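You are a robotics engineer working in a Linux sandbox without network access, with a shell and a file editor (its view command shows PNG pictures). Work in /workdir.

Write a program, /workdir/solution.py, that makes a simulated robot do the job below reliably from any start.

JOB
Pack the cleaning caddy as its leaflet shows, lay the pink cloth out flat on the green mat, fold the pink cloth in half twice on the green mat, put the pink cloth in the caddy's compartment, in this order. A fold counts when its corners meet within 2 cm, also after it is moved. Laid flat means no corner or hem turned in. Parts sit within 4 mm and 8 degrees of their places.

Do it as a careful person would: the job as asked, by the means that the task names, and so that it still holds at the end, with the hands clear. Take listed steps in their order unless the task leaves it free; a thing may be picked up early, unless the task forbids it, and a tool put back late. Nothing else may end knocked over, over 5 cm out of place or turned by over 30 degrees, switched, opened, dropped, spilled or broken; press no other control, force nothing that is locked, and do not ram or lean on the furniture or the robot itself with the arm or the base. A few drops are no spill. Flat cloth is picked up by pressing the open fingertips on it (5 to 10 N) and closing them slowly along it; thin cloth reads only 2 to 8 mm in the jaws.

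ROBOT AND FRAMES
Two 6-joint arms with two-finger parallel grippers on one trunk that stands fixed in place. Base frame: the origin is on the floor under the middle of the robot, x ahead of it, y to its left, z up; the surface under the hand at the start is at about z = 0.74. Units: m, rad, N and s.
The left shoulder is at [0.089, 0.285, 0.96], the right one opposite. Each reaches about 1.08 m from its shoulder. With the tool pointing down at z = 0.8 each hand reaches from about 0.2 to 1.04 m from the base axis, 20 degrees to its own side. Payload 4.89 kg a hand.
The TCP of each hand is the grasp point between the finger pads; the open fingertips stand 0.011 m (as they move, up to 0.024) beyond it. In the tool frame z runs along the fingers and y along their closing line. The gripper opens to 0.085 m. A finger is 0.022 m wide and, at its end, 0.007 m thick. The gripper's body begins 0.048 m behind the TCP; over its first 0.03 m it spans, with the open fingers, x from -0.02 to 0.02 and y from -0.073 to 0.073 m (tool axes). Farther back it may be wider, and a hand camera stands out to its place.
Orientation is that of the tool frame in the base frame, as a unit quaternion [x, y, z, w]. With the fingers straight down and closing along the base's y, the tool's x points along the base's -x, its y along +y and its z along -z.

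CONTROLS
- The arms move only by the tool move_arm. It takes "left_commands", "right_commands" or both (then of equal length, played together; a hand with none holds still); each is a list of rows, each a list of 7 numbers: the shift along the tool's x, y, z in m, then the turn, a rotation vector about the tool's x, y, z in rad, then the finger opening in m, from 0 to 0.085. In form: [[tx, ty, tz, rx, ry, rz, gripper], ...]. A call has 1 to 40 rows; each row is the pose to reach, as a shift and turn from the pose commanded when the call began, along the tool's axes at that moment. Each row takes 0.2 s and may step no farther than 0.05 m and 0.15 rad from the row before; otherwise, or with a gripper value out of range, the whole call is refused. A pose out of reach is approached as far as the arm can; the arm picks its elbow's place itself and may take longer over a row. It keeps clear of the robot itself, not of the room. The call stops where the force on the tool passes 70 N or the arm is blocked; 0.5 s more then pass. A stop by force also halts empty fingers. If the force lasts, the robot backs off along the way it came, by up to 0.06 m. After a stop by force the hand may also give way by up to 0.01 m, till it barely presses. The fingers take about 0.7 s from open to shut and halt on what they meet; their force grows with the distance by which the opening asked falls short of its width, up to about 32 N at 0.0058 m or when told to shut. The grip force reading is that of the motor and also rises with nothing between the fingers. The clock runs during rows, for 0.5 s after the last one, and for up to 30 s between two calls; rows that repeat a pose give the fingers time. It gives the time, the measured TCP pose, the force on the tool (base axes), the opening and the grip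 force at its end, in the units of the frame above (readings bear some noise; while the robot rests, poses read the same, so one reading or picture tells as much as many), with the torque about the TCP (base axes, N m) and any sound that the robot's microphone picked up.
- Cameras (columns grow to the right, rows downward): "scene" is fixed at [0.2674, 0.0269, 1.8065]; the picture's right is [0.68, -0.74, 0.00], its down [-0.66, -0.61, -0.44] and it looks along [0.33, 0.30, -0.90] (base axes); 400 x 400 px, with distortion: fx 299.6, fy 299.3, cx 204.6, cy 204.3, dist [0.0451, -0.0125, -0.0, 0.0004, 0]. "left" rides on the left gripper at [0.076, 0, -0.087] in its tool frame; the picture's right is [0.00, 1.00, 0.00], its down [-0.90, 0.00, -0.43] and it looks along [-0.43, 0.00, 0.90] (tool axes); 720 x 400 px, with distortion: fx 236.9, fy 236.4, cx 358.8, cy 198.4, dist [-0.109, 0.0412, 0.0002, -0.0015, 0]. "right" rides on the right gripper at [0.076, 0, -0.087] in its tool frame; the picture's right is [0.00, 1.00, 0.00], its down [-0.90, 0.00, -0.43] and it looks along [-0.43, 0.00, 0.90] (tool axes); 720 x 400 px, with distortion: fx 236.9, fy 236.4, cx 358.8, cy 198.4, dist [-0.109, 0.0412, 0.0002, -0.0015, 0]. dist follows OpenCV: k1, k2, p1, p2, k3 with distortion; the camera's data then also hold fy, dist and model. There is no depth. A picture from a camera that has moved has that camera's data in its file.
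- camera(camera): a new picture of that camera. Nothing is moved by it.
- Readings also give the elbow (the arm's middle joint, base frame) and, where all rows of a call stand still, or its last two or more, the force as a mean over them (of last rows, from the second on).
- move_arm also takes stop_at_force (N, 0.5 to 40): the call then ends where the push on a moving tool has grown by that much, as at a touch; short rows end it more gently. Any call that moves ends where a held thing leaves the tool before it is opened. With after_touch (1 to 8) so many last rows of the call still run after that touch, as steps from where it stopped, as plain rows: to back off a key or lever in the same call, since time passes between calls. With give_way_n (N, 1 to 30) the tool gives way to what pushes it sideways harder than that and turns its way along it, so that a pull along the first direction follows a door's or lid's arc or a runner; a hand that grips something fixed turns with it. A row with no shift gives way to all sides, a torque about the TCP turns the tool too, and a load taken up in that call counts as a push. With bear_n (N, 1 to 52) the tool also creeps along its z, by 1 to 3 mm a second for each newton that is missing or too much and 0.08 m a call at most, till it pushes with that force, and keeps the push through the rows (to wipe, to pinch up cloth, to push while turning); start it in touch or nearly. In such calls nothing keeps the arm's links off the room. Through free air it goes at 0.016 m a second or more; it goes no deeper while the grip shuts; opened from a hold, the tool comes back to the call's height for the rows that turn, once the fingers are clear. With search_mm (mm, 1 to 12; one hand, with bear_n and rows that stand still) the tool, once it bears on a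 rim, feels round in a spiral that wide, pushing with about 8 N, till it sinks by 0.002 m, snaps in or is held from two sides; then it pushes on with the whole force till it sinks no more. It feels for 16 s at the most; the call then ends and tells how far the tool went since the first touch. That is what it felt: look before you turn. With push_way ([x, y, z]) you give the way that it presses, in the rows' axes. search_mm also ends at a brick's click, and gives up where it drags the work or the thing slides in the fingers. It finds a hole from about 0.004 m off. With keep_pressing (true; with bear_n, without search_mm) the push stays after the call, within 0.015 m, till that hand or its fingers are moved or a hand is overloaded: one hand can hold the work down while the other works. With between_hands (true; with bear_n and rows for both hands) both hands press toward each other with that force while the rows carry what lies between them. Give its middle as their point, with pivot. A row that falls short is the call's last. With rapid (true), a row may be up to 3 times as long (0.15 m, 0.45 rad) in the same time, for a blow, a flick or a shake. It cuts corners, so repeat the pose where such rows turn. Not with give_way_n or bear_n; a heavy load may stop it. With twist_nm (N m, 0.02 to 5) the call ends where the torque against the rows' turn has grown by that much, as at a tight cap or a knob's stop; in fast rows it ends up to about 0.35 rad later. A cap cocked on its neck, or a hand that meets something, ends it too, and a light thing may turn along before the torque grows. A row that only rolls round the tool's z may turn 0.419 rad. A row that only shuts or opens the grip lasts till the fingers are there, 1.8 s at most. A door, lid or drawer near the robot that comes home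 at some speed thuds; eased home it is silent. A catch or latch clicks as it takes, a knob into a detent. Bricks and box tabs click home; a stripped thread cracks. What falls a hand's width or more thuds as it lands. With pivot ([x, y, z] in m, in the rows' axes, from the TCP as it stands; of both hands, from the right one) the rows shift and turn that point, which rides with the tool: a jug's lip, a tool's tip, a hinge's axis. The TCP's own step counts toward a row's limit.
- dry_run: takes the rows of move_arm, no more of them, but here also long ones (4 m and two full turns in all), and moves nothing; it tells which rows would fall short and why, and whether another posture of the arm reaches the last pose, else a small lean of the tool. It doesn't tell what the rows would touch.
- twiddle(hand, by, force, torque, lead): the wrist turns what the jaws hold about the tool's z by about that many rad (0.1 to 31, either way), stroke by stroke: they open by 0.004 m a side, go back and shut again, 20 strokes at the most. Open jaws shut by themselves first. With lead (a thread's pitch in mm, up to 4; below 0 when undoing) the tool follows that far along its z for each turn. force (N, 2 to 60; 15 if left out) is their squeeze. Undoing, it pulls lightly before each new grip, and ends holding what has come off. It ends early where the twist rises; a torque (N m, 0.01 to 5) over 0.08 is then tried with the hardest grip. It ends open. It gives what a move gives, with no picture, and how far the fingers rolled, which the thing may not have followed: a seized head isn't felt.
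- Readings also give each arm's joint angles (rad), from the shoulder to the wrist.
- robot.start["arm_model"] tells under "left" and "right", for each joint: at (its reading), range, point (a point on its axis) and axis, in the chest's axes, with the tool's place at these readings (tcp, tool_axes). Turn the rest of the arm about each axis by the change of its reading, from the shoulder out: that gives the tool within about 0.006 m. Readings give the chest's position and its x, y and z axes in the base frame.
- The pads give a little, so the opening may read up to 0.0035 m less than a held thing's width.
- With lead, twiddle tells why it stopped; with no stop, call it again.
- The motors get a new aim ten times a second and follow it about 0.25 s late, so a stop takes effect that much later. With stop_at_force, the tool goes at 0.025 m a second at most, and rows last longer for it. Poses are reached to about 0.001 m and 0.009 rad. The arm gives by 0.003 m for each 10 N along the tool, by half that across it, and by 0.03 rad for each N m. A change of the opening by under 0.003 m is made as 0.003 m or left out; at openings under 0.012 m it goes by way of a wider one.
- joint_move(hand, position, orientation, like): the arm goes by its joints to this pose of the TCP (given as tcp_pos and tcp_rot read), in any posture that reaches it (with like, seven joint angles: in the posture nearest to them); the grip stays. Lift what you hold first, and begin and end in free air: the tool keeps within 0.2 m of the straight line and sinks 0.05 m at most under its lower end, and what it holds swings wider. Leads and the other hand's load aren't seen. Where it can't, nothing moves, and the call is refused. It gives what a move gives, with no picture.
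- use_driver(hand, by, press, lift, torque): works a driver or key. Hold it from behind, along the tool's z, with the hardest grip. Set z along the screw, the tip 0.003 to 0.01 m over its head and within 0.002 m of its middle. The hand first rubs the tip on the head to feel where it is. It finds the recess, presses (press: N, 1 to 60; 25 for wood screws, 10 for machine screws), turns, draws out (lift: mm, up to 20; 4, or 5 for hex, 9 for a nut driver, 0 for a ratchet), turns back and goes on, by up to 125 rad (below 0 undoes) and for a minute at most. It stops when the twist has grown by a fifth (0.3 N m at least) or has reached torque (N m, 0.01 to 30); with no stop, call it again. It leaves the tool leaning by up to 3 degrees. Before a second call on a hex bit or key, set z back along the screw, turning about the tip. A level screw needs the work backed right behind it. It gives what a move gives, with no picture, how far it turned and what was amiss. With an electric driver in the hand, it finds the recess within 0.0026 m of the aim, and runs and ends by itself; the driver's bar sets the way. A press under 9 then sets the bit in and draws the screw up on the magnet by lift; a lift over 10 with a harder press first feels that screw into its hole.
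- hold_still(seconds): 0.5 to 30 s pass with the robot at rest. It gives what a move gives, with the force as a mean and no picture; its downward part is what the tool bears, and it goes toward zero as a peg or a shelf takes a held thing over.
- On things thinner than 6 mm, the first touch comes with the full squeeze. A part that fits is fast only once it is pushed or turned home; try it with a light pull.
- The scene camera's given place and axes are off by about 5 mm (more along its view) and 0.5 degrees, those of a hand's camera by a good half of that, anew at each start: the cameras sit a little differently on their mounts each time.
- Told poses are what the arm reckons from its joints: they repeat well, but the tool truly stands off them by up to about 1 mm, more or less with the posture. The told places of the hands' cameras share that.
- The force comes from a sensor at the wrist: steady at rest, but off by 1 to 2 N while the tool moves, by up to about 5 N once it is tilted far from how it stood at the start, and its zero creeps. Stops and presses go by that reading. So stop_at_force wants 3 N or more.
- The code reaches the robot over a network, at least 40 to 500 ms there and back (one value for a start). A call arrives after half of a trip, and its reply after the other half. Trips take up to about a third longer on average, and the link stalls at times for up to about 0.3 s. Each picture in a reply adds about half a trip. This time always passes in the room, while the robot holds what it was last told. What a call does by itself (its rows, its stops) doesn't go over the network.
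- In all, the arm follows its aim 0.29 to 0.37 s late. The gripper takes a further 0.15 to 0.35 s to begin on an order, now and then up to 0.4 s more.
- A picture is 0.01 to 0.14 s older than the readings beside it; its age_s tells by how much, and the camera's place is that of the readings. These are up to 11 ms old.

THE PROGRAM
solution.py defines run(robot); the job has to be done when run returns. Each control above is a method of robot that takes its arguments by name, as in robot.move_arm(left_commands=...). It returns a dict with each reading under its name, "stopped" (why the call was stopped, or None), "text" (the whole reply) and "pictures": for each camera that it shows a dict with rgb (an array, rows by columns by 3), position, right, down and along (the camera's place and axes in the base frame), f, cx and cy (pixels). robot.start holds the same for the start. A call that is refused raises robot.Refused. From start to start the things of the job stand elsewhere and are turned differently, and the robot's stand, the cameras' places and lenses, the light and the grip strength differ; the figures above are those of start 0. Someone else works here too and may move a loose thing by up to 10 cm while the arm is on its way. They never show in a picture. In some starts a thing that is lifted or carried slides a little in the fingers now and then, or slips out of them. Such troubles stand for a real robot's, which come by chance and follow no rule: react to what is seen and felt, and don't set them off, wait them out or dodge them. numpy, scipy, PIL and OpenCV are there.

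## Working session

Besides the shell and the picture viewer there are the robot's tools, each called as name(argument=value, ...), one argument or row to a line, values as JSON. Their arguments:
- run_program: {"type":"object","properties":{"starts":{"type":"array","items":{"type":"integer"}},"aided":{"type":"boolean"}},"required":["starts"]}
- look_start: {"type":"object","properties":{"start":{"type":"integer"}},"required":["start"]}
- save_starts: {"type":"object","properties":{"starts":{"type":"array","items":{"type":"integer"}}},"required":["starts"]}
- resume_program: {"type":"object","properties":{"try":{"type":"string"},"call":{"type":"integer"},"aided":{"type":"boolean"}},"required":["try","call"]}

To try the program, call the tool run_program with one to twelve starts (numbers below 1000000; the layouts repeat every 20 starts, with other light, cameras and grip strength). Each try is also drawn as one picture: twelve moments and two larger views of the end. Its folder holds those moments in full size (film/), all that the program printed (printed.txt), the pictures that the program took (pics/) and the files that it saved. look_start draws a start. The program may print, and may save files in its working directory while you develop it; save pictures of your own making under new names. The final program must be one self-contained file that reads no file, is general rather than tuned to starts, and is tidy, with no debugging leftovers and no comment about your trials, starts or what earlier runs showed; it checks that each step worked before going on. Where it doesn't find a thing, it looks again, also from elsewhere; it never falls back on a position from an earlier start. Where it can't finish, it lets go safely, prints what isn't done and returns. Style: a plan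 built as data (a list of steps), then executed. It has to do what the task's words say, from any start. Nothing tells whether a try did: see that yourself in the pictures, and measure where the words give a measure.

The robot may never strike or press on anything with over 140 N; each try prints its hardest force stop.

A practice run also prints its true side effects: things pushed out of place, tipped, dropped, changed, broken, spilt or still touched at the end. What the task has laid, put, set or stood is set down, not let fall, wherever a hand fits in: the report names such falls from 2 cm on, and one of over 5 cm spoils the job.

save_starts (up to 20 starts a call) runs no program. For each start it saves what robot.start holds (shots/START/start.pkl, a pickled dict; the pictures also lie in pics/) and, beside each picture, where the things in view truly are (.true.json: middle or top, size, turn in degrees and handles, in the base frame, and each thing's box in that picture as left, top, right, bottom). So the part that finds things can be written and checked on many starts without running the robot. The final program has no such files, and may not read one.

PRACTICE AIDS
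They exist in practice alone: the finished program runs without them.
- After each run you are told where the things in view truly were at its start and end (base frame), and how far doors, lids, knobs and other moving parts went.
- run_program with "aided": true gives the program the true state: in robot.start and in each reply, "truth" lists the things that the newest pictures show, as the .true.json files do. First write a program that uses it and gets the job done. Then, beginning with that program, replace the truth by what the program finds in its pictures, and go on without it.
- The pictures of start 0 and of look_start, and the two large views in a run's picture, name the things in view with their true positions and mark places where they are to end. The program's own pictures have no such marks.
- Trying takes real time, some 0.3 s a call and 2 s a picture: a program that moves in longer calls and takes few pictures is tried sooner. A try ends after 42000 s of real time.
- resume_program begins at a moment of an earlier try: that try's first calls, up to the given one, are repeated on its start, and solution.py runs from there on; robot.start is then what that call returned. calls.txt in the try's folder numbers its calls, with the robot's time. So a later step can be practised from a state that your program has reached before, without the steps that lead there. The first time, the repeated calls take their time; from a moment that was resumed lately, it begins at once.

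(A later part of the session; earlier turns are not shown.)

```bash
cd /workdir; cat dev/j_fold.py; cat dev/k_plan.py; cat dev/z_debug.py
```

```text
# ---------------------------------------------------------------- folding and stowing

def framed(outline, toward):
    """The fitted corners, so ordered that the last two lie toward this direction, and how far the outline strays."""
    corners, stray = outline.frame()
    first = np.argmin((corners + np.roll(corners, -1, 0)) @ toward)
    return np.roll(corners, -first, 0), stray


def see_folded(bench, near, floor=MAT_Z):
    """Looks at the cloth from close by and checks that it has the shape that its folds so far should give it."""
    outline = bench.cloth = see_cloth(bench, near, 0.28, floor + 0.004 * bench.folds, -np.pi / 2 if bench.folds == 1 else 0.0)
    corners, stray = framed(outline, heading(0))
    sides = np.linalg.norm(corners - np.roll(corners, -1, 0), axis=1)
    log('   folded? sides', sides.round(4), 'stray %.4f' % stray)
    if stray > 0.02 or np.abs(sides - CLOTH / np.array([2, bench.folds] * 2)).max() > 0.025:
        raise Rumpled('the fold is not neat')


def plan_drape(bench, end):
    """How both hands can pinch a middle line of the cloth, lift it and lay it down leftward, with the fold at `end`."""
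    rig, plans, way = bench.rig, [], heading(np.pi / 2)
    stations = (0.2, 0.17, 0), (0.18, 0.132, 0), (0.12, 0.095, 0), (0.04, 0.017, 0.5), (0, 0.014, 0.5)
    corners, _ = framed(bench.cloth, heading(0))
    edges = (corners + np.roll(corners, -1, 0)) / 2
    for (left, right), flips in itertools.product((edges[[3, 1]], edges[[2, 0]]), itertools.product((0, np.pi), repeat=2)):
        across, middle, half = unit(left - right), (left + right) / 2, np.linalg.norm(left - right) / 2 - 0.018
        spots = {hand: Spot(middle + half * SIDE[hand] * across, SIDE[hand] * across, flip, 0.04) for hand, flip in zip(HANDS, flips)}
        swing, ways = -angle_of(across), {}
        if not all(wrist_allows(hand, spot.yaw, spot.yaw + swing) for hand, spot in spots.items()):
            continue
        for hand, spot in spots.items():
            ways[hand] = [tip_pose(rig, hand, at(middle + share * (end - stations[0][0] * way - middle)
                                                 + half * SIDE[hand] * heading((share - 1) * swing), MAT_Z + 0.17),
                                   down(spot.yaw + share * swing)) for share in np.linspace(0, 1, 2 + int(abs(swing) / 0.28))[:-1]]
            ways[hand] += laying_way(rig, hand, end + [half * SIDE[hand], 0], way, spot.yaw + swing, stations)
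        gap = leeway(bench, {hand: approach + ways[hand] for hand, approach in pinch_ways(bench, spots).items()})
        if gap > -0.01:
            plans.append((min(gap, 0.005) - 0.001 * (abs(swing) + sum(abs(spot.yaw) for spot in spots.values())), spots, ways))
    log('   drapes', [(round(float(plan[0]), 4), len(plan[2]['left'])) for plan in plans])
    if not plans:
        raise Rumpled('the middle of the cloth is out of reach')
    return max(plans, key=lambda plan: plan[0])[1:]


def fold_once(bench):
    """Lifts the cloth by its middle line, so that its halves hang together, and lays them down with the fold on the left."""
    rig, zone = bench.rig, bench.zone
    end = np.array([zone.front + 0.16, np.clip(0.08, zone.right + 0.2, zone.left - 0.12)])
    spots, ways = plan_drape(bench, end)
    bench.folds = 1
    pinch(bench, spots)
    show(bench, 'pinched')
    carry(rig, {hand: ways[hand][:-4] for hand in HANDS}, step=0.03, rest=4)
    show(bench, 'hang')
    carry(rig, {hand: ways[hand][-4:] for hand in HANDS}, step=0.025, rest=1)
    show(bench, 'laid')
    let_go(rig, HANDS, 0.025)
    see_folded(bench, end - [0, 0.065])


def fold_again(bench):
    """Turns the far half of the strip over onto the near half, so that the closed corner comes to lie toward the caddy."""
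    rig, scoops, arcs, sweeps = bench.rig, {}, {}, {}
    corners, _ = framed(bench.cloth, heading(0))
    way, across = unit(corners[:2].sum(0) - corners[2:].sum(0)), unit(corners[0] + corners[3] - corners[1:3].sum(0))
    for hand, lane in zip(HANDS, (corners[[3, 0]], corners[[2, 1]])):
        start, end = lane - 0.015 * SIDE[hand] * across + [TRIAL['pin'] * way, -(TRIAL['pin'] + TRIAL['short']) * way]
        spot = bench.spots[hand] = Spot(start, SIDE[hand] * across, np.pi, TRIAL['gather'])
        run = np.linalg.norm(end - start)
        scoops[hand] = pinned_way(start, -way, spot.yaw, np.arange(TRIAL['gather'], 0.011, -0.004), lambda opening: 0.0038 / (opening + 0.012))
        arcs[hand] = laying_way(rig, hand, end, unit(end - start), spot.yaw,
                                ((run - 0.008, 0.02, -0.1), (0.78 * run, 0.055, 0), (0.5 * run, 0.08, 0.2), (0.2 * run, 0.055, 0.45), (0, 0.018, 0.65)))
        sweeps[hand] = pinned_way(end - 0.026 * way, way, spot.yaw, np.arange(0.012, 0.053, 0.005), lambda opening: 0.0)
    log('   drapes', leeway(bench, {hand: scoops[hand] + arcs[hand] for hand in HANDS}))
    if leeway(bench, {hand: scoops[hand] + arcs[hand] for hand in HANDS}, 0.0) < -0.015:
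        raise Rumpled('the hands have no room at the end of the cloth')
    bench.folds = 2
    work_pinned(bench, scoops, 7, 0.0)
    carry(rig, {hand: arcs[hand][:2] for hand in HANDS}, step=0.015)
    show(bench, 'lifted'); film(bench, 'lifted')
    carry(rig, {hand: arcs[hand][2:] for hand in HANDS}, step=0.015, rest=1)
    show(bench, 'laid'); film(bench, 'laid')
    rig.fingers(HANDS, [0.035])
    show(bench, 'opened'); film(bench, 'opened')
    let_go(rig, HANDS, 0.035)
    show(bench, 'let go')
    work_pinned(bench, sweeps, 4, 0.052)
    lift_off(rig, HANDS)
    show(bench, 'swept'); film(bench, 'swept')
    see_folded(bench, bench.cloth.middle + way * CLOTH / 4)


def stow(bench):
    """Pinches the folded cloth by its closed corner and draws it over the rim into the compartment, corner to corner."""
    rig = bench.rig
    bench.find_caddy()
    see_folded(bench, bench.cloth.middle)
    caddy, corners = bench.caddy, bench.cloth.corners()
    corner = corners[np.argmax(corners @ heading(np.pi / 4))]
    out = unit(corner - bench.cloth.middle)
    spot = Spot(corner - TRIAL['depth'] * out, out, 0, TRIAL['opening'])
    middle, way = caddy.place(Caddy.COMPARTMENT), heading(caddy.yaw + np.pi / 4)
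    gate = caddy.place(Caddy.COMPARTMENT + [-0.065, -0.075])
    stations = ((spot.xy + 0.015 * unit(gate - spot.xy), 0.055, spot.yaw), (gate, 0.06, (angle_of(gate - spot.xy) + spot.yaw) / 2),
                (middle + 0.02 * way, 0.045, angle_of(way)), (middle + 0.085 * way, 0.018, angle_of(way)))
    pinch(bench, {'left': spot})
    show(bench, 'pinched'); film(bench, 'pinched', ['left'])
    for xy, rise, yaw in stations:
        carry(rig, {'left': [tip_pose(rig, 'left', at(xy, MAT_Z + rise), down(yaw))]}, step=0.015)
        show(bench, 'drawn'); film(bench, 'drawn', ['left'])
    let_go(rig, ['left'], 0.03)
    see_folded(bench, middle, Caddy.FLOOR_Z)
    log('   in caddy', np.abs(caddy.own(bench.cloth.line) - Caddy.COMPARTMENT).max(0), bench.cloth.middle - middle)
    if np.abs(caddy.own(bench.cloth.line) - Caddy.COMPARTMENT).max() > Caddy.COMPARTMENT_HALF + 0.003:
        raise Rumpled('the cloth is not inside the compartment')


# ---------------------------------------------------------------- the job

# `again` names the step to go back to after a failure; `tries` is how often the step may fail.
Step = namedtuple('Step', 'name routine arguments again tries')
LAY_FLAT = 'lay the cloth out flat'
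PLAN = [
    Step('find the mat, the caddy and the items', survey, (), None, 3),
    *[Step('pack the ' + item.name, pack, (item,), None, 4) for item in ITEMS],
    Step('find room for the cloth', find_zone, (), None, 2),
    Step(LAY_FLAT, lay_flat, (), None, 2),
    Step('fold the cloth in half', fold_once, (), LAY_FLAT, 4),
    Step('fold the cloth in half again', fold_again, (), LAY_FLAT, 4),
    Step('put the cloth in the compartment', stow, (), LAY_FLAT, 4),
]


def free_hands(bench):
    """After a failure: sets down what the hands still hold and takes them clear."""
    rig = bench.rig
    if bench.zone:
        bench.let_go_at = lay_down(bench)
    elif bench.room:
        if rig.grip['left'] < rig.width('left') - 0.002:
            rig.go('left', at(rig.position('left'), MAT_Z + 0.03), step=0.005, stop_at_force=5)
        rig.fingers(['left'], [min(rig.width('left') + 0.012, OPEN)])
        rig.follow({'left': [raised(rig, 'left', 0.95)]})


def execute(bench, plan):
    """Works through the plan. Returns the steps that are not done."""
    names, failures, index = [step.name for step in plan], dict.fromkeys(plan, 0), 0
    while index < len(plan):
        step = plan[index]
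        log('==', step.name)
        try:
            step.routine(bench, *step.arguments)
            index += 1
        except (Trouble, bench.rig.robot.Refused) as trouble:
            print('Could not %s: %s.' % (step.name, trouble))
            log('TROUBLE', trouble)
            free_hands(bench)
            failures[step] += 1
            if failures[step] == step.tries or out_of_time(bench):
                break
            index = names.index(step.again or step.name)
    return plan[index:]


def run(robot):
    robot = dev_setup(robot)
    bench = Bench(Rig(robot))
    left = execute(bench, PLAN)
    if bench.zone:
        bench.rig.follow({hand: [raised(bench.rig, hand), aside(bench, hand)] for hand in HANDS})
    print('Not done: %s.' % '; '.join(step.name for step in left) if left else 'Done.')

# ---------------------------------------------------------------- debugging aids
import time, pickle
MODEL = {'left': {'at': [-0.21502, -0.09809, 0.0, 1.86785, 1.77238, 1.56957, -0.21433], 'range': [[-2.96706, 2.96706], [-1.65806, 1.95477], [0.0, 0.0], [0.03491, 2.86234], [-1.15192, 4.76475], [-2.96706, 2.96706], [-3.05433, 3.05433]], 'point': [[0.06, 0.42, 0.0], [0.0894, 0.2852, 0.0], [0.0894, 0.2852, 0.0], [0.0208, 0.4043, 0.423], [0.3962, 0.4863, 0.3455], [0.4233, 0.3622, 0.3455], [0.5213, 0.3835, 0.2458]], 'axis': [[0.0, 0.0, -1.0], [-0.2133, 0.977, 0.0], [0.0, 0.0, 0.0], [-0.2133, 0.977, 0.0], [0.2133, -0.977, 0.0], [0.977, 0.2133, 0.0029], [-0.003, 0.0006, 1.0]], 'slides': [False, False, False, False, False, False, False], 'tcp': [0.5218, 0.3834, 0.1038], 'tool_axes': [[-1.0, -0.0007, -0.003], [-0.0007, 1.0, -0.0006], [0.003, -0.0006, -1.0]]}, 'right': {'at': [0.47578, 0.366, 0.0, 1.45491, 1.82143, 1.57097, 0.47543], 'range': [[-2.96706, 2.96706], [-1.65806,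 1.95477], [0.0, 0.0], [0.03491, 2.86234], [-1.15192, 4.76475], [-2.96706, 2.96706], [-3.05433, 3.05433]], 'point': [[0.06, -0.42, 0.0], [-0.0032, -0.2973, 0.0], [-0.0032, -0.2973, 0.0], [0.192, -0.3441, 0.3968], [0.5296, -0.1702, 0.2998], [0.4715, -0.0573, 0.2998], [0.5604, -0.0115, 0.1998]], 'axis': [[0.0, 0.0, 1.0], [-0.458, 0.8889, 0.0], [0.0, 0.0, 0.0], [-0.458, 0.8889, 0.0], [0.458, -0.8889, 0.0], [-0.8889, -0.458, -0.0005], [0.0005, 0.0, -1.0]], 'slides': [False, False, False, False, False, False, False], 'tcp': [0.5605, -0.0115, 0.0578], 'tool_axes': [[-1.0, -0.0003, -0.0005], [-0.0003, 1.0, 0.0], [0.0005, 0.0, -1.0]]}}
_LOG = open('log.txt', 'w', buffering=1)
def log(*a): print(*a, file=_LOG)
class Spy:
    def __init__(s, robot):
        s._r = robot; s.start = robot.start; s.Refused = robot.Refused; s.truth = {t['name']: t for t in robot.start.get('truth') or []}; s.n = 0; s.clock = 0
        s.resumed = 'arm_model' not in s.start
        if 'left_tcp_pos' not in s.start: s.start = s.hold_still(seconds=0.5)
        s.start = dict(s.start); s.start.setdefault('arm_model', MODEL)
    def __getattr__(s, name):
        f = getattr(s._r, name)
        def call(**kw):
            t = time.time(); r = f(**kw); s.n += 1
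            for x in r.get('truth') or []: s.truth[x['name']] = x
            if 'clock' in r:
                if not r['stopped'] and any(w in r['text'] for w in ('short', 'near', 'reach')): log('   TEXT', ' / '.join(l for l in r['text'].split('\n') if any(w in l for w in ('short', 'near', 'reach')))[:300])
                s.clock = r['clock']
                hs = [h for h in HANDS if h + '_commands' in kw or kw.get('hand') == h] or HANDS
                log('#%d t=%.1f' % (s.n, r['clock']), *['%s%s F%s%s w%.4f' % (h[0], r[h + '_tcp_pos'], r[h + '_contact_force'], ' M%s' % r[h + '_moment'] if 'bear_n' in kw else '', r[h + '_grip_width']) for h in hs],
                      *['%s=%s' % (k, v) for k, v in kw.items() if 'commands' not in k and k != 'push_way'], ('STOP ' + r['stopped'][:150]) if r['stopped'] else '', *[l for l in r['text'].split('\n') if 'sound' in l or 'heard' in l or 'felt' in l], '(%.0fs)' % (time.time() - t))
            elif name == 'camera':
                c = [x for x in r.get('truth') or [] if x['name'] == 'pink cloth']
                log('#%d pic %s' % (s.n, kw['camera']), *(['cloth', c[0]['own_corners'], 'open', c[0]['lies_open'], 'top', c[0]['top_z']] if c and SHOW_CLOTH[0] else []))
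            return r
        return call
SHOW_CLOTH = [True]
SHOT = [0]; RECORDS = []; VARIANT = 0; ROUNDS = 15; TRIAL = dict(along=0.018, inward=0.028, span=0.04, depth=0.02, opening=0.05, press=0, gather=0.04, tilt=0.0038, pin=0.031, short=0.0, flip=np.pi / 2, cut=0.006); RNG = np.random.default_rng()
def truth_corners(bench):
    c = bench.rig.robot.truth.get('pink cloth')
    return (np.array(c['own_corners']), c['lies_open']) if c else (np.zeros((4, 3)), 0)
def show(bench, text):
    c, o = truth_corners(bench); d = lambda i, j: int(round(1000 * float(np.linalg.norm(c[i] - c[j]))))
    log('   TRUE', text, c.round(3).tolist(), '01', d(0, 1), '23', d(2, 3), '03', d(0, 3), '12', d(1, 2), '02', d(0, 2), '13', d(1, 3), 'open', o)
def draw(bench, marks=(), text=''):
    view = bench.view; mid = view.on_level(view.centre, MAT_Z)[0] if view.position[2] < 1.08 else bench.zone.middle
    g = Grid(mid, 0.26, 0.001)
    im = (np.clip(view.sample(view.colour, g.points(MAT_Z + 0.002)) * 1.25, 0, 1) * 255).astype(np.uint8)[:, :, ::-1].copy()
    px = lambda p: tuple(int(round(v)) for v in ((np.asarray(p)[:2] - g.low) / g.cell)[::-1])
    for i, p in enumerate(truth_corners(bench)[0]):
        cv2.circle(im, px(view.on_level(view.project(p), MAT_Z)[0]), 6, [(255, 0, 0), (0, 255, 255), (255, 255, 0), (0, 0, 0)][i], 2)
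    for p in marks: cv2.drawMarker(im, px(p), (255, 255, 255), cv2.MARKER_TILTED_CROSS, 16, 2)
    im = im[::-1, ::-1].copy()
    cv2.putText(im, '%d o%.2f %s' % (bench.rig.robot.n, truth_corners(bench)[1], text), (4, 26), 0, 0.9, (0, 255, 255), 2)
    cv2.imwrite('snap_%02d.jpg' % SHOT[0], im)
def record(bench, outline):
    SHOT[0] += 1; draw(bench); v = bench.view; rig = bench.rig
    RECORDS.append(dict(n=rig.robot.n, pic=dict(rgb=v.rgb, position=v.position, right=v.axes[:, 0], down=v.axes[:, 1], along=v.axes[:, 2], f=v.focal[0], fy=v.focal[1], cx=v.centre[0], cy=v.centre[1], dist=v.dist),
                        tcp=rig.position('left'), quat=rig.turn('left').as_quat(), width=rig.width('left'), truth=rig.robot.truth.get('pink cloth'), zone=vars(bench.zone)))
    pickle.dump(RECORDS, open('cloth.pkl', 'wb')); show(bench, 'seen %d' % SHOT[0])
def note_choice(bench, tips, beliefs, taken, score):
    draw(bench, [tips[i].xy for i in taken], 's%.2f' % score)
    RECORDS[-1].update(taken=taken, beliefs=beliefs, tips=[tuple(t) for t in tips]); c = truth_corners(bench)[0]
    log('   CHOICE', taken, round(score, 2), *['%s%d/%.2f/%dmm' % ('*' * (i in taken), np.degrees(t.angle), beliefs[i], 1000 * np.linalg.norm(c[:, :2] - t.xy, axis=1).min()) for i, t in enumerate(tips) if t.angle < 2.5 or i in taken])
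def new_trial():
    TRIAL.update(depth=float(RNG.choice([0.022, 0.028])), opening=float(RNG.choice([0.028, 0.034, 0.04])), press=int(RNG.integers(2))); log('   TRIAL', TRIAL)
def note_pinch(bench, spots, attempt):
    c = truth_corners(bench)[0]
    for h, spot in spots.items():
        d = np.linalg.norm(c - tip_of(bench.rig, h), axis=1)
        log('   PINCH', h, 'try', attempt, 'open %.3f w %.4f' % (spot.opening, bench.rig.width(h)), 'corner', d.argmin(), '%dmm' % (1000 * d.min()))
def note_hang(bench, spots):
    c = truth_corners(bench)[0]
    log('   HANG', *['%s %s' % (h[0], (1000 * np.linalg.norm(c - tip_of(bench.rig, h), axis=1)).astype(int).tolist()) for h in spots], 'drop', (1000 * (tip_of(bench.rig, list(spots)[0])[2] - c[:, 2])).astype(int).tolist())
def pic_of(v):
    return dict(rgb=v.rgb, position=v.position, right=v.axes[:, 0], down=v.axes[:, 1], along=v.axes[:, 2], f=v.focal[0], fy=v.focal[1], cx=v.centre[0], cy=v.centre[1], dist=v.dist)
def second_view(bench):
    rig = bench.rig; rig.go('left', rig.position('left') + [0, 0.17, -0.06]); v = bench.look()
    RECORDS[-1]['second'] = dict(pic=pic_of(v), tcp=rig.position('left'), quat=rig.turn('left').as_quat(), width=rig.width('left'))
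DROP = [None]
def note_fallen(bench, item, shape):
    t = bench.rig.robot.truth.get(item.name)
    log('   FALLEN', item.name, None if shape is None else (shape.middle.round(4).tolist(), shape.axis.round(2).tolist()), 'true', {k: t[k] for k in t if k not in ('name', 'box')} if t else None)
def note_lifted(bench, item, held, grasp):
    if DROP[0] == item.name:
        DROP[0] = None; rig = bench.rig; log('   TEST DROP', item.name)
        end = held.tcp_for(bench.caddy.place(item.well), MAT_Z + 0.14, grasp.end_turn); share = RNG.uniform(0.4, 1)
        travel(rig, bench.room, 'left', at(rig.position('left') + share * (end - rig.position('left')) + [0, -0.01, 0], end[2]), grasp.end_turn, load=held.balls)
        rig.fingers(['left'], [grasp.opening]); rig.go('left', rig.position('left') + 0.02 * UP, rest=4); rig.fingers(['left'], [0])
def setup19(robot):
    rig = Rig(robot); SHOW_CLOTH[0] = False
    bench = Bench(rig); bench.corner = np.array([0.406, 0.577]); bench.room = Room(0.598, 0.775); bench.room.things['caddy'] = Caddy((0.66, 0.385), 0)
    for item in ITEMS: bench.room.things[item.name] = bench.seat_of(item)
    bench.zone = Zone(0.406, 0.775, -0.25, 0.17)
    return bench
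def setup_at(robot, ox, oy, right=-0.208):
    rig = Rig(robot); SHOW_CLOTH[0] = False
    bench = Bench(rig); bench.corner = np.array([0.456 + ox, 0.627 + oy]); bench.room = Room(0.648 + oy, 0.84 + ox); bench.room.things['caddy'] = Caddy((0.71 + ox, 0.435 + oy), 0)
    for item in ITEMS: bench.room.things[item.name] = bench.seat_of(item); bench.packed.add(item.name)
    bench.zone = Zone(0.456 + ox, 0.84 + ox, right + oy, 0.27 + oy)
    return bench
FILM = []
def film(bench, text, hands=HANDS):
    for h in hands:
        im = np.asarray(bench.rig.robot.camera(camera=h)['pictures'][h]['rgb'])[100:400, 160:560, ::-1].copy()
        cv2.putText(im, '%s %s w%.1f' % (h[0], text, 1000 * bench.rig.width(h)), (3, 14), 0, 0.5, (0, 255, 255), 1); FILM.append(im)
    pickle.dump(FILM, open('film.pkl', 'wb'))
T0 = time.time(); LIMIT = 800
def out_of_time(bench): return bench.rig.robot.clock > LIMIT
def dev_setup(robot):
    global VARIANT
    robot = Spy(robot); SHOW_CLOTH[0] = False
    VARIANT = int(RNG.integers(4)); DROP[0] = ITEMS[RNG.integers(6)].name if RNG.random() < 0.5 else None
    def lenient(bench, item, count={}):
        try: pack(bench, item)
        except Trouble as e:
            count[item.name] = count.get(item.name, 0) + 1
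            if count[item.name] < 3: raise
            log('TROUBLE GIVEN UP', e); free_hands(bench); bench.packed.add(item.name)
    PLAN[:] = [s._replace(routine=lenient) if s.routine is pack else s for s in PLAN]
    log('VARIANT', VARIANT, 'DROP', DROP[0]); return robot
```

```bash
cd /workdir; cat dev/i_cloth.py
```

```text
# ---------------------------------------------------------------- handling the cloth

Spot = namedtuple('Spot', 'xy out flip opening')
Spot.yaw = property(lambda spot: wrap(angle_of(spot.out) + spot.flip))
Release = namedtuple('Release', 'xy belief')

# The last stations of a laying: the hand comes down backward, so that the held tip lands outward.
LANDING = ((-0.016, 0.024, 0),) * 2 + ((0, 0.005, 0),)

# Then the fingers, bearing on the cloth, open its ridge and take up the slack: their opening, and how far they have drawn.
SMOOTHING = [(0, 0)] * 3 + [(opening, 0) for opening in np.arange(0.012, 0.045, 0.004)] + [(0.044, drawn) for drawn in (0, 0.008, 0.016, 0.024, 0.024)]


class Zone:
    """The free part of the mat, in which the cloth is worked."""

    def __init__(self, front, back, right, left):
        self.front, self.back, self.right, self.left = front, back, right, left
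        self.middle = np.array([front + 0.18, (right + left) / 2])


def tip_pose(rig, hand, tip, turn, opening=0.0):
    """The way point that has the fingertips at `tip`, with the tool leaned outward as far as the reach needs."""
    out = unit(at(tip[:2] - rig.arms[hand].points[0, :2], 0))
    turns = Rot.from_rotvec(np.arange(0, 0.9, 0.06)[:, None] * np.cross(out, UP)) * turn
    positions = tip - turns.apply(UP) * tip_reach(opening)
    best = int(np.argmax(rig.arms[hand].solve(positions + 0.008 * out, turns)[1]))
    return positions[best], turns[best], opening


def tip_of(rig, hand):
    return rig.position(hand) + rig.turn(hand).apply(UP) * tip_reach(rig.width(hand))


def leeway(bench, ways, out_of_reach=-1.0, transit=True):
    """The least gap, to the room or between the arms, along these ways and, with `transit`, on the way to them."""
    rig = bench.rig
    count = len(next(iter(ways.values())))
    ways = {hand: ways.get(hand, [(rig.position(hand), None, None)] * count) for hand in HANDS}
    first = 1 if transit else len(rig.trace({hand: way[:1] for hand, way in ways.items()}, step=0.04, spin=0.2)['left']) - 1
    balls, gaps = [], []
    for hand, way in rig.trace(ways, step=0.04, spin=0.2).items():
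        centres, radii, reached = body_balls(rig, hand, np.array([p for p, _, _ in way[first:]]),
                                             Rot.concatenate([r for _, r, _ in way[first:]]), 0.04)
        balls.append((centres, radii + 0.024 * (np.arange(-len(radii), 0) == WRIST_BALL)))
        gaps.append(min(bench.room.clearance(centres, radii).min() + 0.008, np.inf if reached.all() else out_of_reach))
    (left, left_radii), (right, right_radii) = balls
    return min(*gaps, (np.linalg.norm(left[:, :, None] - right[:, None], axis=-1) - left_radii[:, None] - right_radii).min())


def wrist_allows(hand, *yaws):
    return all(-2.9 < SIDE[hand] * yaw < 2.45 for yaw in yaws)


def aside(bench, hand):
    """Where a hand waits, out of the other's way and view."""
    zone = bench.zone
    return at((min(zone.front - 0.04, 0.42), zone.left + 0.22 if hand == 'left' else zone.right - 0.1), 1.06), down(), OPEN


def raised(rig, hand, z=0.9):
    """The way point over the hand: away from the other hand if that is near, and drawn in as far as the reach needs."""
    apart = at(rig.position(hand) - rig.position(OTHER[hand]), 0)
    above = at(rig.position(hand), max(rig.position(hand)[2], z)) + unit(apart) * max(0.11 - np.linalg.norm(apart) / 2, 0)
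    places = above + np.arange(0, 0.1, 0.02)[:, None] * unit(at(rig.arms[hand].points[0] - above, 0))
    return places[np.argmax(rig.arms[hand].solve(places, rig.turn(hand))[1])], None, None


def part_hands(bench, ways):
    """Raises both hands and leads them along these ways: at once, one after the other, or by way of their waiting places."""
    rig = bench.rig
    up = {hand: raised(rig, hand, 0.87) for hand in HANDS}
    detours = [dict(left=[], right=[])] + [{first: ways[first][:1], OTHER[first]: [up[OTHER[first]]]} for first in HANDS]
    detours += [{first: [aside(bench, first)] * 2, second: [up[second], aside(bench, second)]} for first, second in OTHER.items()]
    options = []
    for detour in detours:
        option = {hand: [up[hand]] + detour[hand] + ways[hand] for hand in HANDS}
        options.append((leeway(bench, option, 0.0) - 0.001 * len(options), option))
        if options[-1][0] > 0.002:
            break
    log('   part', [round(float(o[0]), 3) for o in options])
    stopped = rig.follow(max(options, key=lambda option: option[0])[1])
    if stopped:
        raise Trouble(stopped)


def see_cloth(bench, above=None, height=0.3, z=MAT_Z + 0.003, yaw=0.0):
    """The cloth's whole outline: from straight `above` a point if one is given, else from over the zone."""
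    rig, zone = bench.rig, bench.zone
    eyes = [] if above is None else [(above, height, down(yaw, -0.15))]
    eyes += [(zone.middle + shift, 0.46, down()) for shift in ((-0.07, 0), (0.05, 0), (-0.15, 0), (-0.07, 0.22), (-0.07, -0.15))]
    for xy, rise, turn in eyes:
        tcp = at(xy, MAT_Z + rise) - turn.apply(CAMERA)
        part_hands(bench, {'left': [tip_pose(rig, 'left', tcp + turn.apply(UP) * tip_reach(OPEN), turn, OPEN)], 'right': [aside(bench, 'right')]})
        bench.view = bench.look()
        outline = spot_cloth(bench.view, z)
        record(bench, outline)
        if outline and outline.whole:
            return outline
    raise Trouble('the cloth is not to be seen whole')


def find_zone(bench):
    """Measures the free stretch of mat beside the caddy."""
    front, left = bench.corner[0], bench.caddy.place(Caddy.HALF * [[-1, -1], [1, -1]])[:, 1].min()
    back = min(bench.room.boards_x, front + 0.41)
    bench.zone = Zone(front, back, left - 0.46, left)
    see_cloth(bench)
    bench.zone = Zone(front, back, np.clip(free_width(bench.view, front, left), left - 0.5, left - 0.36), left)
    log('zone', vars(bench.zone))


def pinch_ways(bench, spots):
    """Way points down to just over the cloth; a hand that has no spot goes aside."""
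    ways = {hand: [aside(bench, hand)] * 3 for hand in HANDS}
    for hand, spot in spots.items():
        ways[hand] = [(at(spot.xy - [back, 0], MAT_Z + rise + tip_reach(spot.opening)), down(spot.yaw), spot.opening)
                      for back, rise in ((0.03, 0.1), (0, 0.04), (0, 0.007))]
    return ways


def holding(rig, hands=HANDS, least=0.0012):
    return [hand for hand in hands if rig.grip[hand] == 0 and least < rig.width(hand) < 0.016]


def let_go(rig, hands, opening=0.04):
    rig.fingers(hands, [opening])
    rig.follow({hand: [(rig.position(hand) - 0.07 * rig.turn(hand).apply(UP), None, None)] for hand in hands})


def lift_off(rig, hands):
    rig.follow({hand: [(rig.position(hand) + rise * UP, None, None) for rise in (0.002, 0.005, 0.025)] for hand in hands})


def pinch(bench, spots, least=0.00215):
    """Pinches the cloth up at these spots; a hand that gets no firm hold tries again a little farther in."""
    rig, empty = bench.rig, dict(spots)
    bench.spots = spots
    stopped = rig.follow(pinch_ways(bench, spots))
    for attempt in range(4):
        if stopped:
            break
        rig.send({hand: [[0, 0, 0, 0, 0, 0, opening] for opening in [spot.opening] * 2 + list(np.linspace(spot.opening, 0.012, 4)) + [0, 0]]
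                  for hand, spot in empty.items()}, bear_n=7)
        note_pinch(bench, empty, attempt)
        empty = {hand: spot._replace(xy=spot.xy - 0.004 * spot.out, opening=spot.opening + 0.005)
                 for hand, spot in empty.items() if not holding(rig, [hand], least)}
        if not empty:
            return
        rig.fingers(list(empty), [0.015])
        rig.follow({hand: [(rig.position(hand) + 0.025 * UP, None, None)] for hand in empty})
        stopped = rig.follow({hand: pinch_ways(bench, empty)[hand][1:] for hand in empty}, rest=2)
    let_go(rig, list(spots))
    raise Trouble('the fingers have missed the cloth')


def carry(rig, ways, **options):
    """Moves the hands that hold the cloth, and checks that they still hold it."""
    stopped = rig.follow(ways, **options)
    if len(holding(rig, ways)) < len(ways):
        raise Trouble('the cloth has slipped from the fingers')
    if stopped and 'stop_at_force' not in options:
        raise Trouble(stopped)


def laying_way(rig, hand, end, way, yaw, stations):
    """Way points along `way` to `end`; each station tells how far back and how high the fingertips are, and how the tool leans."""
    axis = np.cross(UP, at(way, 0))
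    return [tip_pose(rig, hand, at(end - back * way, MAT_Z + rise), Rot.from_rotvec(lean * axis) * down(yaw))
            for back, rise, lean in stations]


def dragging(length, run):
    """Stations that sweep the lower end of a cloth, hanging `length` low, back along the mat and draw the rest out after it."""
    return (run, length + 0.025, 0), (run - 0.1, length - 0.035, 0), *LANDING


def trail(bench, hand):
    """Lets the cloth hang from the hand that holds it and trails it out across the zone. Returns where it was let go."""
    rig, zone, plans = bench.rig, bench.zone, []
    ends = np.array([[zone.front + 0.07, zone.left], [zone.back - 0.05, zone.right + 0.08]])
    here, yaw_now = tip_of(rig, hand), yaw_of(rig.turn(hand))
    for start, end in (ends, ends[::-1]):
        yaw = wrap(angle_of(end - start) + bench.spots[hand].flip)
        way = [tip_pose(rig, hand, at(here + share * (at(zone.middle, 0) - here), max(here[2], MAT_Z + rise)),
                        down(yaw_now + share * (yaw - yaw_now))) for share, rise in ((0, 0.05), (0.9, 0.37))]
        way += laying_way(rig, hand, end, unit(end - start), yaw, dragging(0.375, np.linalg.norm(end - start)))
        gap = leeway(bench, {hand: way, OTHER[hand]: [aside(bench, OTHER[hand])] * len(way)})
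        plans.append((min(gap, 0.005) + wrist_allows(hand, yaw) - 0.001 * abs(yaw - yaw_now), way, end))
    _, way, end = max(plans, key=lambda plan: plan[0])
    log('   lanes', [round(p[0], 4) for p in plans])
    carry(rig, {hand: way[:3]}, step=0.04, rest=5)
    note_hang(bench, [hand])
    carry(rig, {hand: way[3:]}, step=0.03)
    show(bench, 'laid')
    let_go(rig, [hand])
    return {hand: end}


def lay_down(bench):
    """Frees the hands after a mishap; what one still holds of the cloth is trailed out. Returns where that was let go."""
    rig = bench.rig
    kept = holding(rig)[:1]
    free = [hand for hand in HANDS if hand not in kept]
    rig.fingers(free, [0.04])
    rig.follow({hand: [raised(rig, hand), aside(bench, hand)] for hand in free})
    try:
        return trail(bench, *kept) if kept else {}
    except Trouble:
        let_go(rig, kept)
        return {}


# ---------------------------------------------------------------- laying the cloth flat

def spot_at(tip, flip, toward):
    """Where and how to pinch the cloth at a tip of its outline.

    A square corner is pinched so that the ridge runs along the weave, beside the hem that leads more nearly `toward` a point.
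    """
    if not np.radians(68) < tip.angle < np.radians(112):
        return Spot(tip.xy - np.interp(np.degrees(tip.angle), [50, 140], [0.026, 0.02]) * tip.out, tip.out, flip, 0.04)
    side = np.copysign(1, cross2(toward - tip.xy, tip.out))
    hem = angle_of(-tip.out) + side * tip.angle / 2
    along = TRIAL['along'] + max(0.035 / np.tan(tip.angle), -0.003)
    return Spot(tip.xy + along * heading(hem) + TRIAL['inward'] * heading(hem - side * np.pi / 2), -heading(hem), flip, TRIAL['span'])


def plan_pick(bench, tip):
    """The spot at which one hand can best pinch the cloth by this tip, or None."""
    plans = []
    for hand, flip in itertools.product(HANDS, (0, np.pi)):
        spots = {hand: spot_at(tip, flip, bench.zone.middle)}
        if wrist_allows(hand, spots[hand].yaw):
            gap = leeway(bench, pinch_ways(bench, spots))
            if gap > 0:
                plans.append((min(gap, 0.01) - 0.002 * abs(spots[hand].yaw), spots))
    return max(plans, key=lambda plan: plan[0])[1:] if plans else None


def pick_and_trail(bench, spots):
    pinch(bench, spots)
    return trail(bench, *spots)


def plan_spread(bench, outline, first, second, turn_over):
    """How both hands can lift the cloth by these two tips and turn it to face the robot, or None."""
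    rig, zone, plans = bench.rig, bench.zone, []
    for tips in (dict(zip(HANDS, pair)) for pair in ((first, second), (second, first))):
        places = {hand: spot_at(tips[hand], 0, tips[OTHER[hand]].xy).xy for hand in HANDS}
        chord, middle = places['left'] - places['right'], (places['left'] + places['right']) / 2
        swing, span = wrap(np.pi / 2 - angle_of(chord)), max(np.linalg.norm(chord) - 0.03, 0.17)
        face = np.sign(cross2(chord, outline.middle - middle))
        way = -face if turn_over else face
        if abs(swing) > 2.0:
            continue
        for flips in itertools.product((0, np.pi), repeat=2):
            spots = {hand: spot_at(tips[hand], flip, tips[OTHER[hand]].xy) for hand, flip in zip(HANDS, flips)}
            yaws = {hand: spots[hand].yaw + swing + wrap(SIDE[hand] * (2 - face) * np.pi / 4 - angle_of(tips[hand].out) - swing)
                    for hand in HANDS}
            if not all(wrist_allows(hand, spots[hand].yaw, yaws[hand]) for hand in HANDS):
                continue
            ways, lift = pinch_ways(bench, spots), {hand: [] for hand in HANDS}
            for hand, (share, rise) in itertools.product(HANDS, ((0, 0.05), (0.25, 0.15), (0.6, 0.26), (1, 0.33))):
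                xy = (middle + share * (zone.middle - [0.03 * way, 0] - middle)
                      + SIDE[hand] * heading(angle_of(chord) + share * swing) * (span + (0.02 if not share else 0)) / 2)
                lift[hand].append(tip_pose(rig, hand, at(xy, MAT_Z + rise), down(spots[hand].yaw + share * (yaws[hand] - spots[hand].yaw))))
            gap = leeway(bench, {hand: ways[hand] + lift[hand] for hand in HANDS})
            if gap > 0:
                effort = abs(swing) - 2 * face + 0.5 * sum(abs(spots[hand].yaw) + abs(yaws[hand]) for hand in HANDS)
                plans.append((min(gap, 0.01) - 0.002 * effort, spots, lift, yaws, way))
    return max(plans, key=lambda plan: plan[0])[1:] if plans else None


def spread(bench, spots, lift, yaws, way):
    """Holds the cloth up taut between both hands and draws it out on the mat. Returns where it was let go.

    Going forward it is drawn up over the bench's front edge, which turns out whatever is tucked under.
    """
    rig, zone = bench.rig, bench.zone
    pinch(bench, spots)
    carry(rig, lift, step=0.04)
    carry(rig, {hand: [(np.array([x, zone.middle[1] + SIDE[hand] * 0.185, z]), None, None)]
                for hand in HANDS for x, _, z in [rig.position(hand)]}, step=0.0025, stop_at_force=4)
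    span = np.linalg.norm(tip_of(rig, 'left') - tip_of(rig, 'right'))
    log('   span %.3f way %d' % (span, way))
    if span > 0.35:
        raise Trouble('the hands hold opposite corners')
    if way > 0:
        end, stations = zone.front + 0.245, ((0.315, 0.27, 0), (0.315, 0.11, 0), (0.21, 0.06, 0), *LANDING)
    else:
        end = zone.front + 0.09
        stations = dragging(np.interp(span, [0.27, 0.3], [0.25, 0.235]), zone.back + 0.04 - end)
    ends, ahead = {hand: np.array([end, zone.middle[1] + SIDE[hand] * (span / 2 - 0.003)]) for hand in HANDS}, np.array([way, 0])
    lay = {hand: laying_way(rig, hand, ends[hand], ahead, yaws[hand], stations) for hand in HANDS}
    log('   lay leeway %.4f' % leeway(bench, lay))
    carry(rig, {hand: lay[hand][:1] for hand in HANDS}, step=0.025, rest=5)
    note_hang(bench, spots); film(bench, 'hang')
    carry(rig, {hand: lay[hand][1:] for hand in HANDS}, step=0.03)
    show(bench, 'laid'); film(bench, 'laid')
    rig.follow({hand: [tip_pose(rig, hand, at(ends[hand] + (opening / 2 + drawn) * ahead, MAT_Z + 0.005), down(yaws[hand]), opening)
                       for opening, drawn in SMOOTHING] for hand in HANDS}, bear_n=4)
    film(bench, 'smoothed')
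    lift_off(rig, HANDS)
    return {hand: xy + 0.05 * ahead for hand, xy in ends.items()}


def plan_shove(bench, outline):
    """How one hand can press on the middle of a cloth that lies off the middle of the zone, or None."""
    if np.linalg.norm(outline.middle - bench.zone.middle) > 0.06:
        return plan_pick(bench, Tip(outline.middle + [0.01, 0], heading(0), np.pi))
    return None


def shove(bench, spots):
    """Slides the cloth to the middle of the zone under the fingertips."""
    rig, (hand,) = bench.rig, spots
    ways = pinch_ways(bench, spots)
    rig.follow({each: way[:2] for each, way in ways.items()})
    rig.go(hand, ways[hand][2][0] - 0.006 * UP, step=0.005, stop_at_force=3)
    rig.go(hand, at(bench.zone.middle - [0.03, 0], rig.position(hand)[2]), step=0.02, bear_n=5)
    let_go(rig, [hand])
    return {}


def short_lines(outline):
    """The lines of the weave, along the hems and midway between them, that fall short: their ends and what they lack."""
    frame, _ = outline.frame()
    lines = []
    for a, b, c, d in (frame, np.roll(frame, 1, 0)):
        ends = [np.array([outline.nearest(a + share * (d - a)), outline.nearest(b + share * (c - b))]) for share in (0.5, 0.11, 0.89)]
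        lacks = [CLOTH - np.linalg.norm(first - second) for first, second in ends]
        lines += [line for line, least in zip(zip(ends, lacks), [0.004] + [max(lacks[0], 0) + 0.004] * 2) if line[1] > least]
    return lines


def cut_corners(outline):
    """The corners that are turned in: where the outline ends there, the direction out and the depth that is missing."""
    frame, _ = outline.frame()
    outs = [unit(corner - outline.middle) for corner in frame]
    depths = [((corner - outline.line) @ out).min() for corner, out in zip(frame, outs)]
    log('   corner depths', (1000 * np.array(depths)).round(1))
    return [(corner - depth * out, out, depth) for corner, out, depth in zip(frame, outs, depths) if depth > TRIAL['cut']]


def stroke(bench, ends, lack):
    """Draws the rucks out of a line of the cloth, under the fingers of both hands; the tools lean apart if they need room."""
    rig, out, plans = bench.rig, unit(ends[0] - ends[1]), []
    for lean, yaw, sides in itertools.product((0.0, 0.35), (0.0, 1.57), ((1, -1), (-1, 1))):
        ways, drawn = {}, {}
        for hand, side in zip(HANDS, sides):
            turn = Rot.from_euler('x', -SIDE[hand] * lean) * down(-SIDE[hand] * yaw)
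            poses = [tip_pose(rig, hand, at(ends.mean(0) + side * out * length / 2, MAT_Z + rise), turn, 0.016) for length, rise in
                     [(CLOTH - lack - 0.075, rise) for rise in (0.09, 0.04, 0.009 + 0.02 * lean)] + [(CLOTH - 0.061, 0.009 + 0.02 * lean)]]
            ways[hand], drawn[hand] = poses[:3], poses[2:3] * 4 + poses[3:] * 2
        gap = min(leeway(bench, {hand: ways[hand] + drawn[hand] for hand in HANDS}, transit=False), 0.012)
        plans.append((gap - 0.004 * lean - 0.001 * abs(yaw - 1.57 * abs(out[0])), ways, drawn))
    gap, ways, drawn = max(plans, key=lambda plan: plan[0])
    log('   stroke lack %.3f gap %.3f' % (lack, gap), ends.round(3).tolist())
    if gap > 0:
        part_hands(bench, ways)
        rig.follow(drawn, step=0.008, bear_n=4)
        lift_off(rig, HANDS)
        show(bench, 'stroked')


def pinned_way(pin, out, yaw, openings, slope):
    """Way points down to `pin` and, from the fourth on, through these openings, while the finger that is farther in stays there.

    The other finger stands out along `out`, lower by slope(opening) for each unit of the way.
    """
    poses = []
    for rise, opening in [(0.1, openings[0]), (0.04, openings[0])] + [(0.009, w) for w in (openings[0], *openings)]:
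        turn = Rot.from_rotvec(slope(opening) * np.cross(UP, at(out, 0))) * down(yaw)
        poses.append((at(pin + out * opening / 2, MAT_Z + rise) - turn.apply(UP) * tip_reach(opening), turn, opening))
    return poses


def work_pinned(bench, ways, force, last):
    """Takes the hands down these pinned ways, bearing on the cloth, and ends with the `last` opening."""
    part_hands(bench, {hand: ways[hand][:3] if hand in ways else [aside(bench, hand)] * 3 for hand in HANDS})
    film(bench, 'over', ways)
    bench.rig.follow({hand: way[3:4] * 4 + [pose for pose in way[4:] for _ in range(2)] + [(*way[-1][:2], last)] * 2
                      for hand, way in ways.items()}, bear_n=force)
    show(bench, 'worked'); film(bench, 'worked', ways)


def brush(bench, edge, out, depth):
    """Turns out what lies turned in on top at this edge: one finger pins the cloth while the other sweeps outward."""
    openings, plans = np.arange(0.012, min(1.7 * depth + 0.045, 0.08), 0.005), []
    for hand, side in itertools.product(HANDS, (1, -1)):
        yaw = wrap(angle_of(out) + side * np.pi / 2)
        way = pinned_way(edge - out * (depth + 0.028), out, yaw, openings, lambda opening: -0.02)
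        if wrist_allows(hand, yaw):
            gap = leeway(bench, {hand: way, OTHER[hand]: [aside(bench, OTHER[hand])] * len(way)}, transit=False)
            plans.append((min(gap, 0.005) - 0.001 * abs(yaw), {hand: way}))
    gap, ways = max(plans, key=lambda plan: plan[0])
    log('   brush depth %.3f gap %.3f' % (depth, gap), edge.round(3), out.round(2))
    if gap > -0.005:
        work_pinned(bench, ways, 5, openings[-1])
        lift_off(bench.rig, ways)


def touch_up(bench, outline, touches, stubborn):
    """Works on a cloth that is nearly flat without lifting it. Tells whether there was such work.

    Short lines are stroked. Corners that stay turned in are brushed: small ones at once, large ones if they are `stubborn`.
    """
    lines, corners = short_lines(outline), cut_corners(outline)
    large = any(depth > 0.016 for _, _, depth in corners)
    if lines and not large and touches[-1:] != [stroke] and touches.count(stroke) < 2:
        routine, jobs = stroke, lines
    elif corners and (stubborn or not large) and brush not in touches:
        routine, jobs = brush, corners
    elif lines and touches == [stroke] and outline.area > 0.9 * CLOTH ** 2:
        routine, jobs = stroke, lines
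    else:
        return False
    log('   MOVE', routine.__name__, len(jobs))
    for job in jobs:
        routine(bench, *job)
    touches.append(routine)
    return True


def shortfalls(corners):
    """For each corner, by how much its distances to the other three fall short of the flat cloth's."""
    return sum(np.maximum(full - np.linalg.norm(corners - np.roll(corners, k, 0), axis=1), 0) for k, full in ((1, CLOTH), (2, DIAGONAL), (3, CLOTH)))


def flatness(outline):
    """By how much the outline misses that of the flat cloth, at its worst."""
    frame, stray = outline.frame()
    sides = np.linalg.norm(frame - np.roll(frame, 1, 0), axis=1)
    log('   flat? sides', sides.round(3), 'stray %.3f area %.3f' % (stray, outline.area / CLOTH ** 2), shortfalls(outline.corners()).round(3))
    return max(1.25 * stray, np.abs(sides - CLOTH).max(), CLOTH - outline.area / CLOTH)


def corner_beliefs(outline, tips, releases):
    """How surely each tip is one of the cloth's own corners: by its shape, and by how the cloth last hung."""
    places, angles = np.array([tip.xy for tip in tips]), np.degrees([tip.angle for tip in tips])
    beliefs = np.interp(np.linalg.norm(places - outline.middle, axis=1), [0.08, 0.17], [0.4, 0.75])
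    if outline.area > 0.78 * CLOTH ** 2:
        corners = outline.corners()
        lacks = shortfalls(corners)
        distances = np.linalg.norm(places[:, None] - corners, axis=-1)
        beliefs = np.interp(lacks - lacks.min(), [0, 0.08], [0.95, 0.45])[distances.argmin(1)] * np.where(distances.min(1) < 0.025, 1, 0.2)
        for release in releases:
            beliefs[np.linalg.norm(places - release.xy, axis=1) < 0.06] *= 0.6 + 0.4 * release.belief
    elif releases:
        offsets, single = places - releases[0].xy, len(releases) == 1
        drops = np.linalg.norm(offsets, axis=1) if single else np.abs(cross2(unit(releases[1].xy - releases[0].xy), offsets))
        beliefs += np.interp(drops.max() - drops, [0.025, 0.06], [1, 0]) * np.interp(drops, [0.17, 0.24], [0, 1]) * (0.95 - beliefs)
        for release in releases:
            near = np.linalg.norm(places - release.xy, axis=1) < 0.05
            beliefs[near] = np.interp(drops.max(), [0.3, 0.345], [0.2, 0.9]) if single else 0.3 + 0.45 * release.belief
    return beliefs * np.interp(angles, [55, 80, 96, 106, 125, 150], [0.85, 1, 1, 0.5, 0.15, 0])


def spread_worth(outline, first, second, belief, other_belief):
    """The chance of a gain from lifting the cloth by a believed corner and a second point of the outline."""
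    chord, share = second.xy - first.xy, outline.area / CLOTH ** 2
    span = np.linalg.norm(chord)
    longest = outline.line[np.argmax(np.linalg.norm(outline.line - first.xy, axis=1))] - first.xy
    diagonal = unit(longest) if np.linalg.norm(longest) > 0.34 else -first.out
    slant, other_slant = np.degrees(np.arccos(np.clip([unit(chord) @ diagonal, unit(chord) @ second.out], -1, 1)))
    neighbour = (other_belief * np.interp(span, [0.245, 0.278, 0.305, 0.32], [0, 1, 1, 0]) * np.interp(share, [0.45, 0.62], [0.4, 1])
                 * np.interp([slant, other_slant], [15, 33, 57, 75], [0, 1, 1, 0]).prod())
    flank = (np.interp(span, [0.18, 0.25, 0.325, 0.35], [0, 0.55, 0.55, 0]) * np.interp(slant, [5, 16, 35, 55, 70], [0, 0.8, 1, 1, 0])
             * np.interp(np.degrees(second.angle), [140, 175], [1, 0.9]) * np.interp(np.linalg.norm(longest), [0.3, 0.345], [0.4, 1])
             * np.interp(share, [0.6, 0.75], [1, 0.6]) * np.interp(np.linalg.norm(longest - chord), [0.05, 0.09], [0, 1]))
    if 0.42 < share < 0.55 and slant > 40 and np.linalg.norm(longest) > 0.38:
        return 0.0
    backward = abs(angle_of(first.xy + chord / 2 - outline.middle)) > 1.95
    return belief * max(neighbour, flank) * (0.6 if backward and share > 0.78 else 1)


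def next_move(bench, outline, releases, afresh, turn_over):
    """The most promising move that the arms can make: its routine, its plan and the belief in each hand's tip."""
    tips = outline.tips()
    beliefs = corner_beliefs(outline, tips, releases)
    anchor = releases[0].xy if len(releases) == 1 else outline.middle
    remoteness = np.array([np.linalg.norm(tip.xy - anchor) for tip in tips])
    choices = [(0.17 + 0.1 * beliefs[i] - 0.4 * (remoteness.max() - remoteness[i]) - 0.01 * tip.angle, (i,)) for i, tip in enumerate(tips)]
    if not afresh:
        choices += [(spread_worth(outline, tips[i], tips[j], beliefs[i], beliefs[j]), (i, j))
                    for i, j in itertools.permutations(range(len(tips)), 2)]
    for rank, (worth, taken) in enumerate(sorted(choices, reverse=True)):
        chosen = [tips[i] for i in taken]
        plan = plan_pick(bench, *chosen) if len(taken) == 1 else plan_spread(bench, outline, *chosen, turn_over)
        if plan:
            note_choice(bench, tips, beliefs, taken, worth)
            held = {hand: beliefs[min(taken, key=lambda i: np.linalg.norm(tips[i].xy - spot.xy))] for hand, spot in plan[0].items()}
            return (pick_and_trail if len(taken) == 1 else spread), plan, held
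        log('   no way for', taken, round(worth, 2))
        plan = plan_shove(bench, outline) if rank == (6 if outline.area > 0.78 * CLOTH ** 2 else 0) else None
        if plan:
            return shove, plan, {}
    raise Trouble('no part of the cloth is within reach')


def lay_flat(bench):
    """Lifts and lays the cloth till it lies flat: what hangs lowest is a corner, and two neighbouring corners open it.

    A corner that neither hanging nor brushing opens is caught underneath; the cloth is then turned over to bring it on top.
    """
    releases, touches, stubborn, turned = [Release(xy, 0.5) for xy in bench.let_go_at.values()], [], False, False
    idle, best = (4, CLOTH ** 2) if bench.folds and not releases else (0, 0.0)
    bench.folds, bench.let_go_at = 0, {}
    for _ in range(ROUNDS):
        outline = bench.cloth = see_cloth(bench)
        nearly = outline.area > 0.76 * CLOTH ** 2 and outline.frame()[1] < 0.05
        if nearly and outline.area > 0.93 * CLOTH ** 2:
            outline = bench.cloth = see_cloth(bench, outline.middle, 0.3)
        if flatness(outline) < 0.007 + 0.0015 * len(touches):
            return
        if nearly and touch_up(bench, outline, touches, stubborn):
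            continue
        stubborn = nearly and bool(cut_corners(outline))
        turned = stubborn and brush in touches and not turned
        idle = 0 if outline.area > best + 0.004 else idle + 1
        best = max(best, outline.area)
        routine, plan, held = next_move(bench, outline, releases, idle >= (2 if best < 0.7 * CLOTH ** 2 else 6), turned)
        log('   MOVE', routine.__name__ + ' OVER' * bool(turned))
        try:
            places = routine(bench, *plan)
        except Trouble as trouble:
            log('TROUBLE', trouble)
            places = lay_down(bench)
        releases, touches = [Release(xy, 0 if turned else held.get(hand, 0.5)) for hand, xy in places.items()], []
        if len(places) < 2:
            best = 0.0
    raise Trouble('the cloth does not come to lie flat')
```

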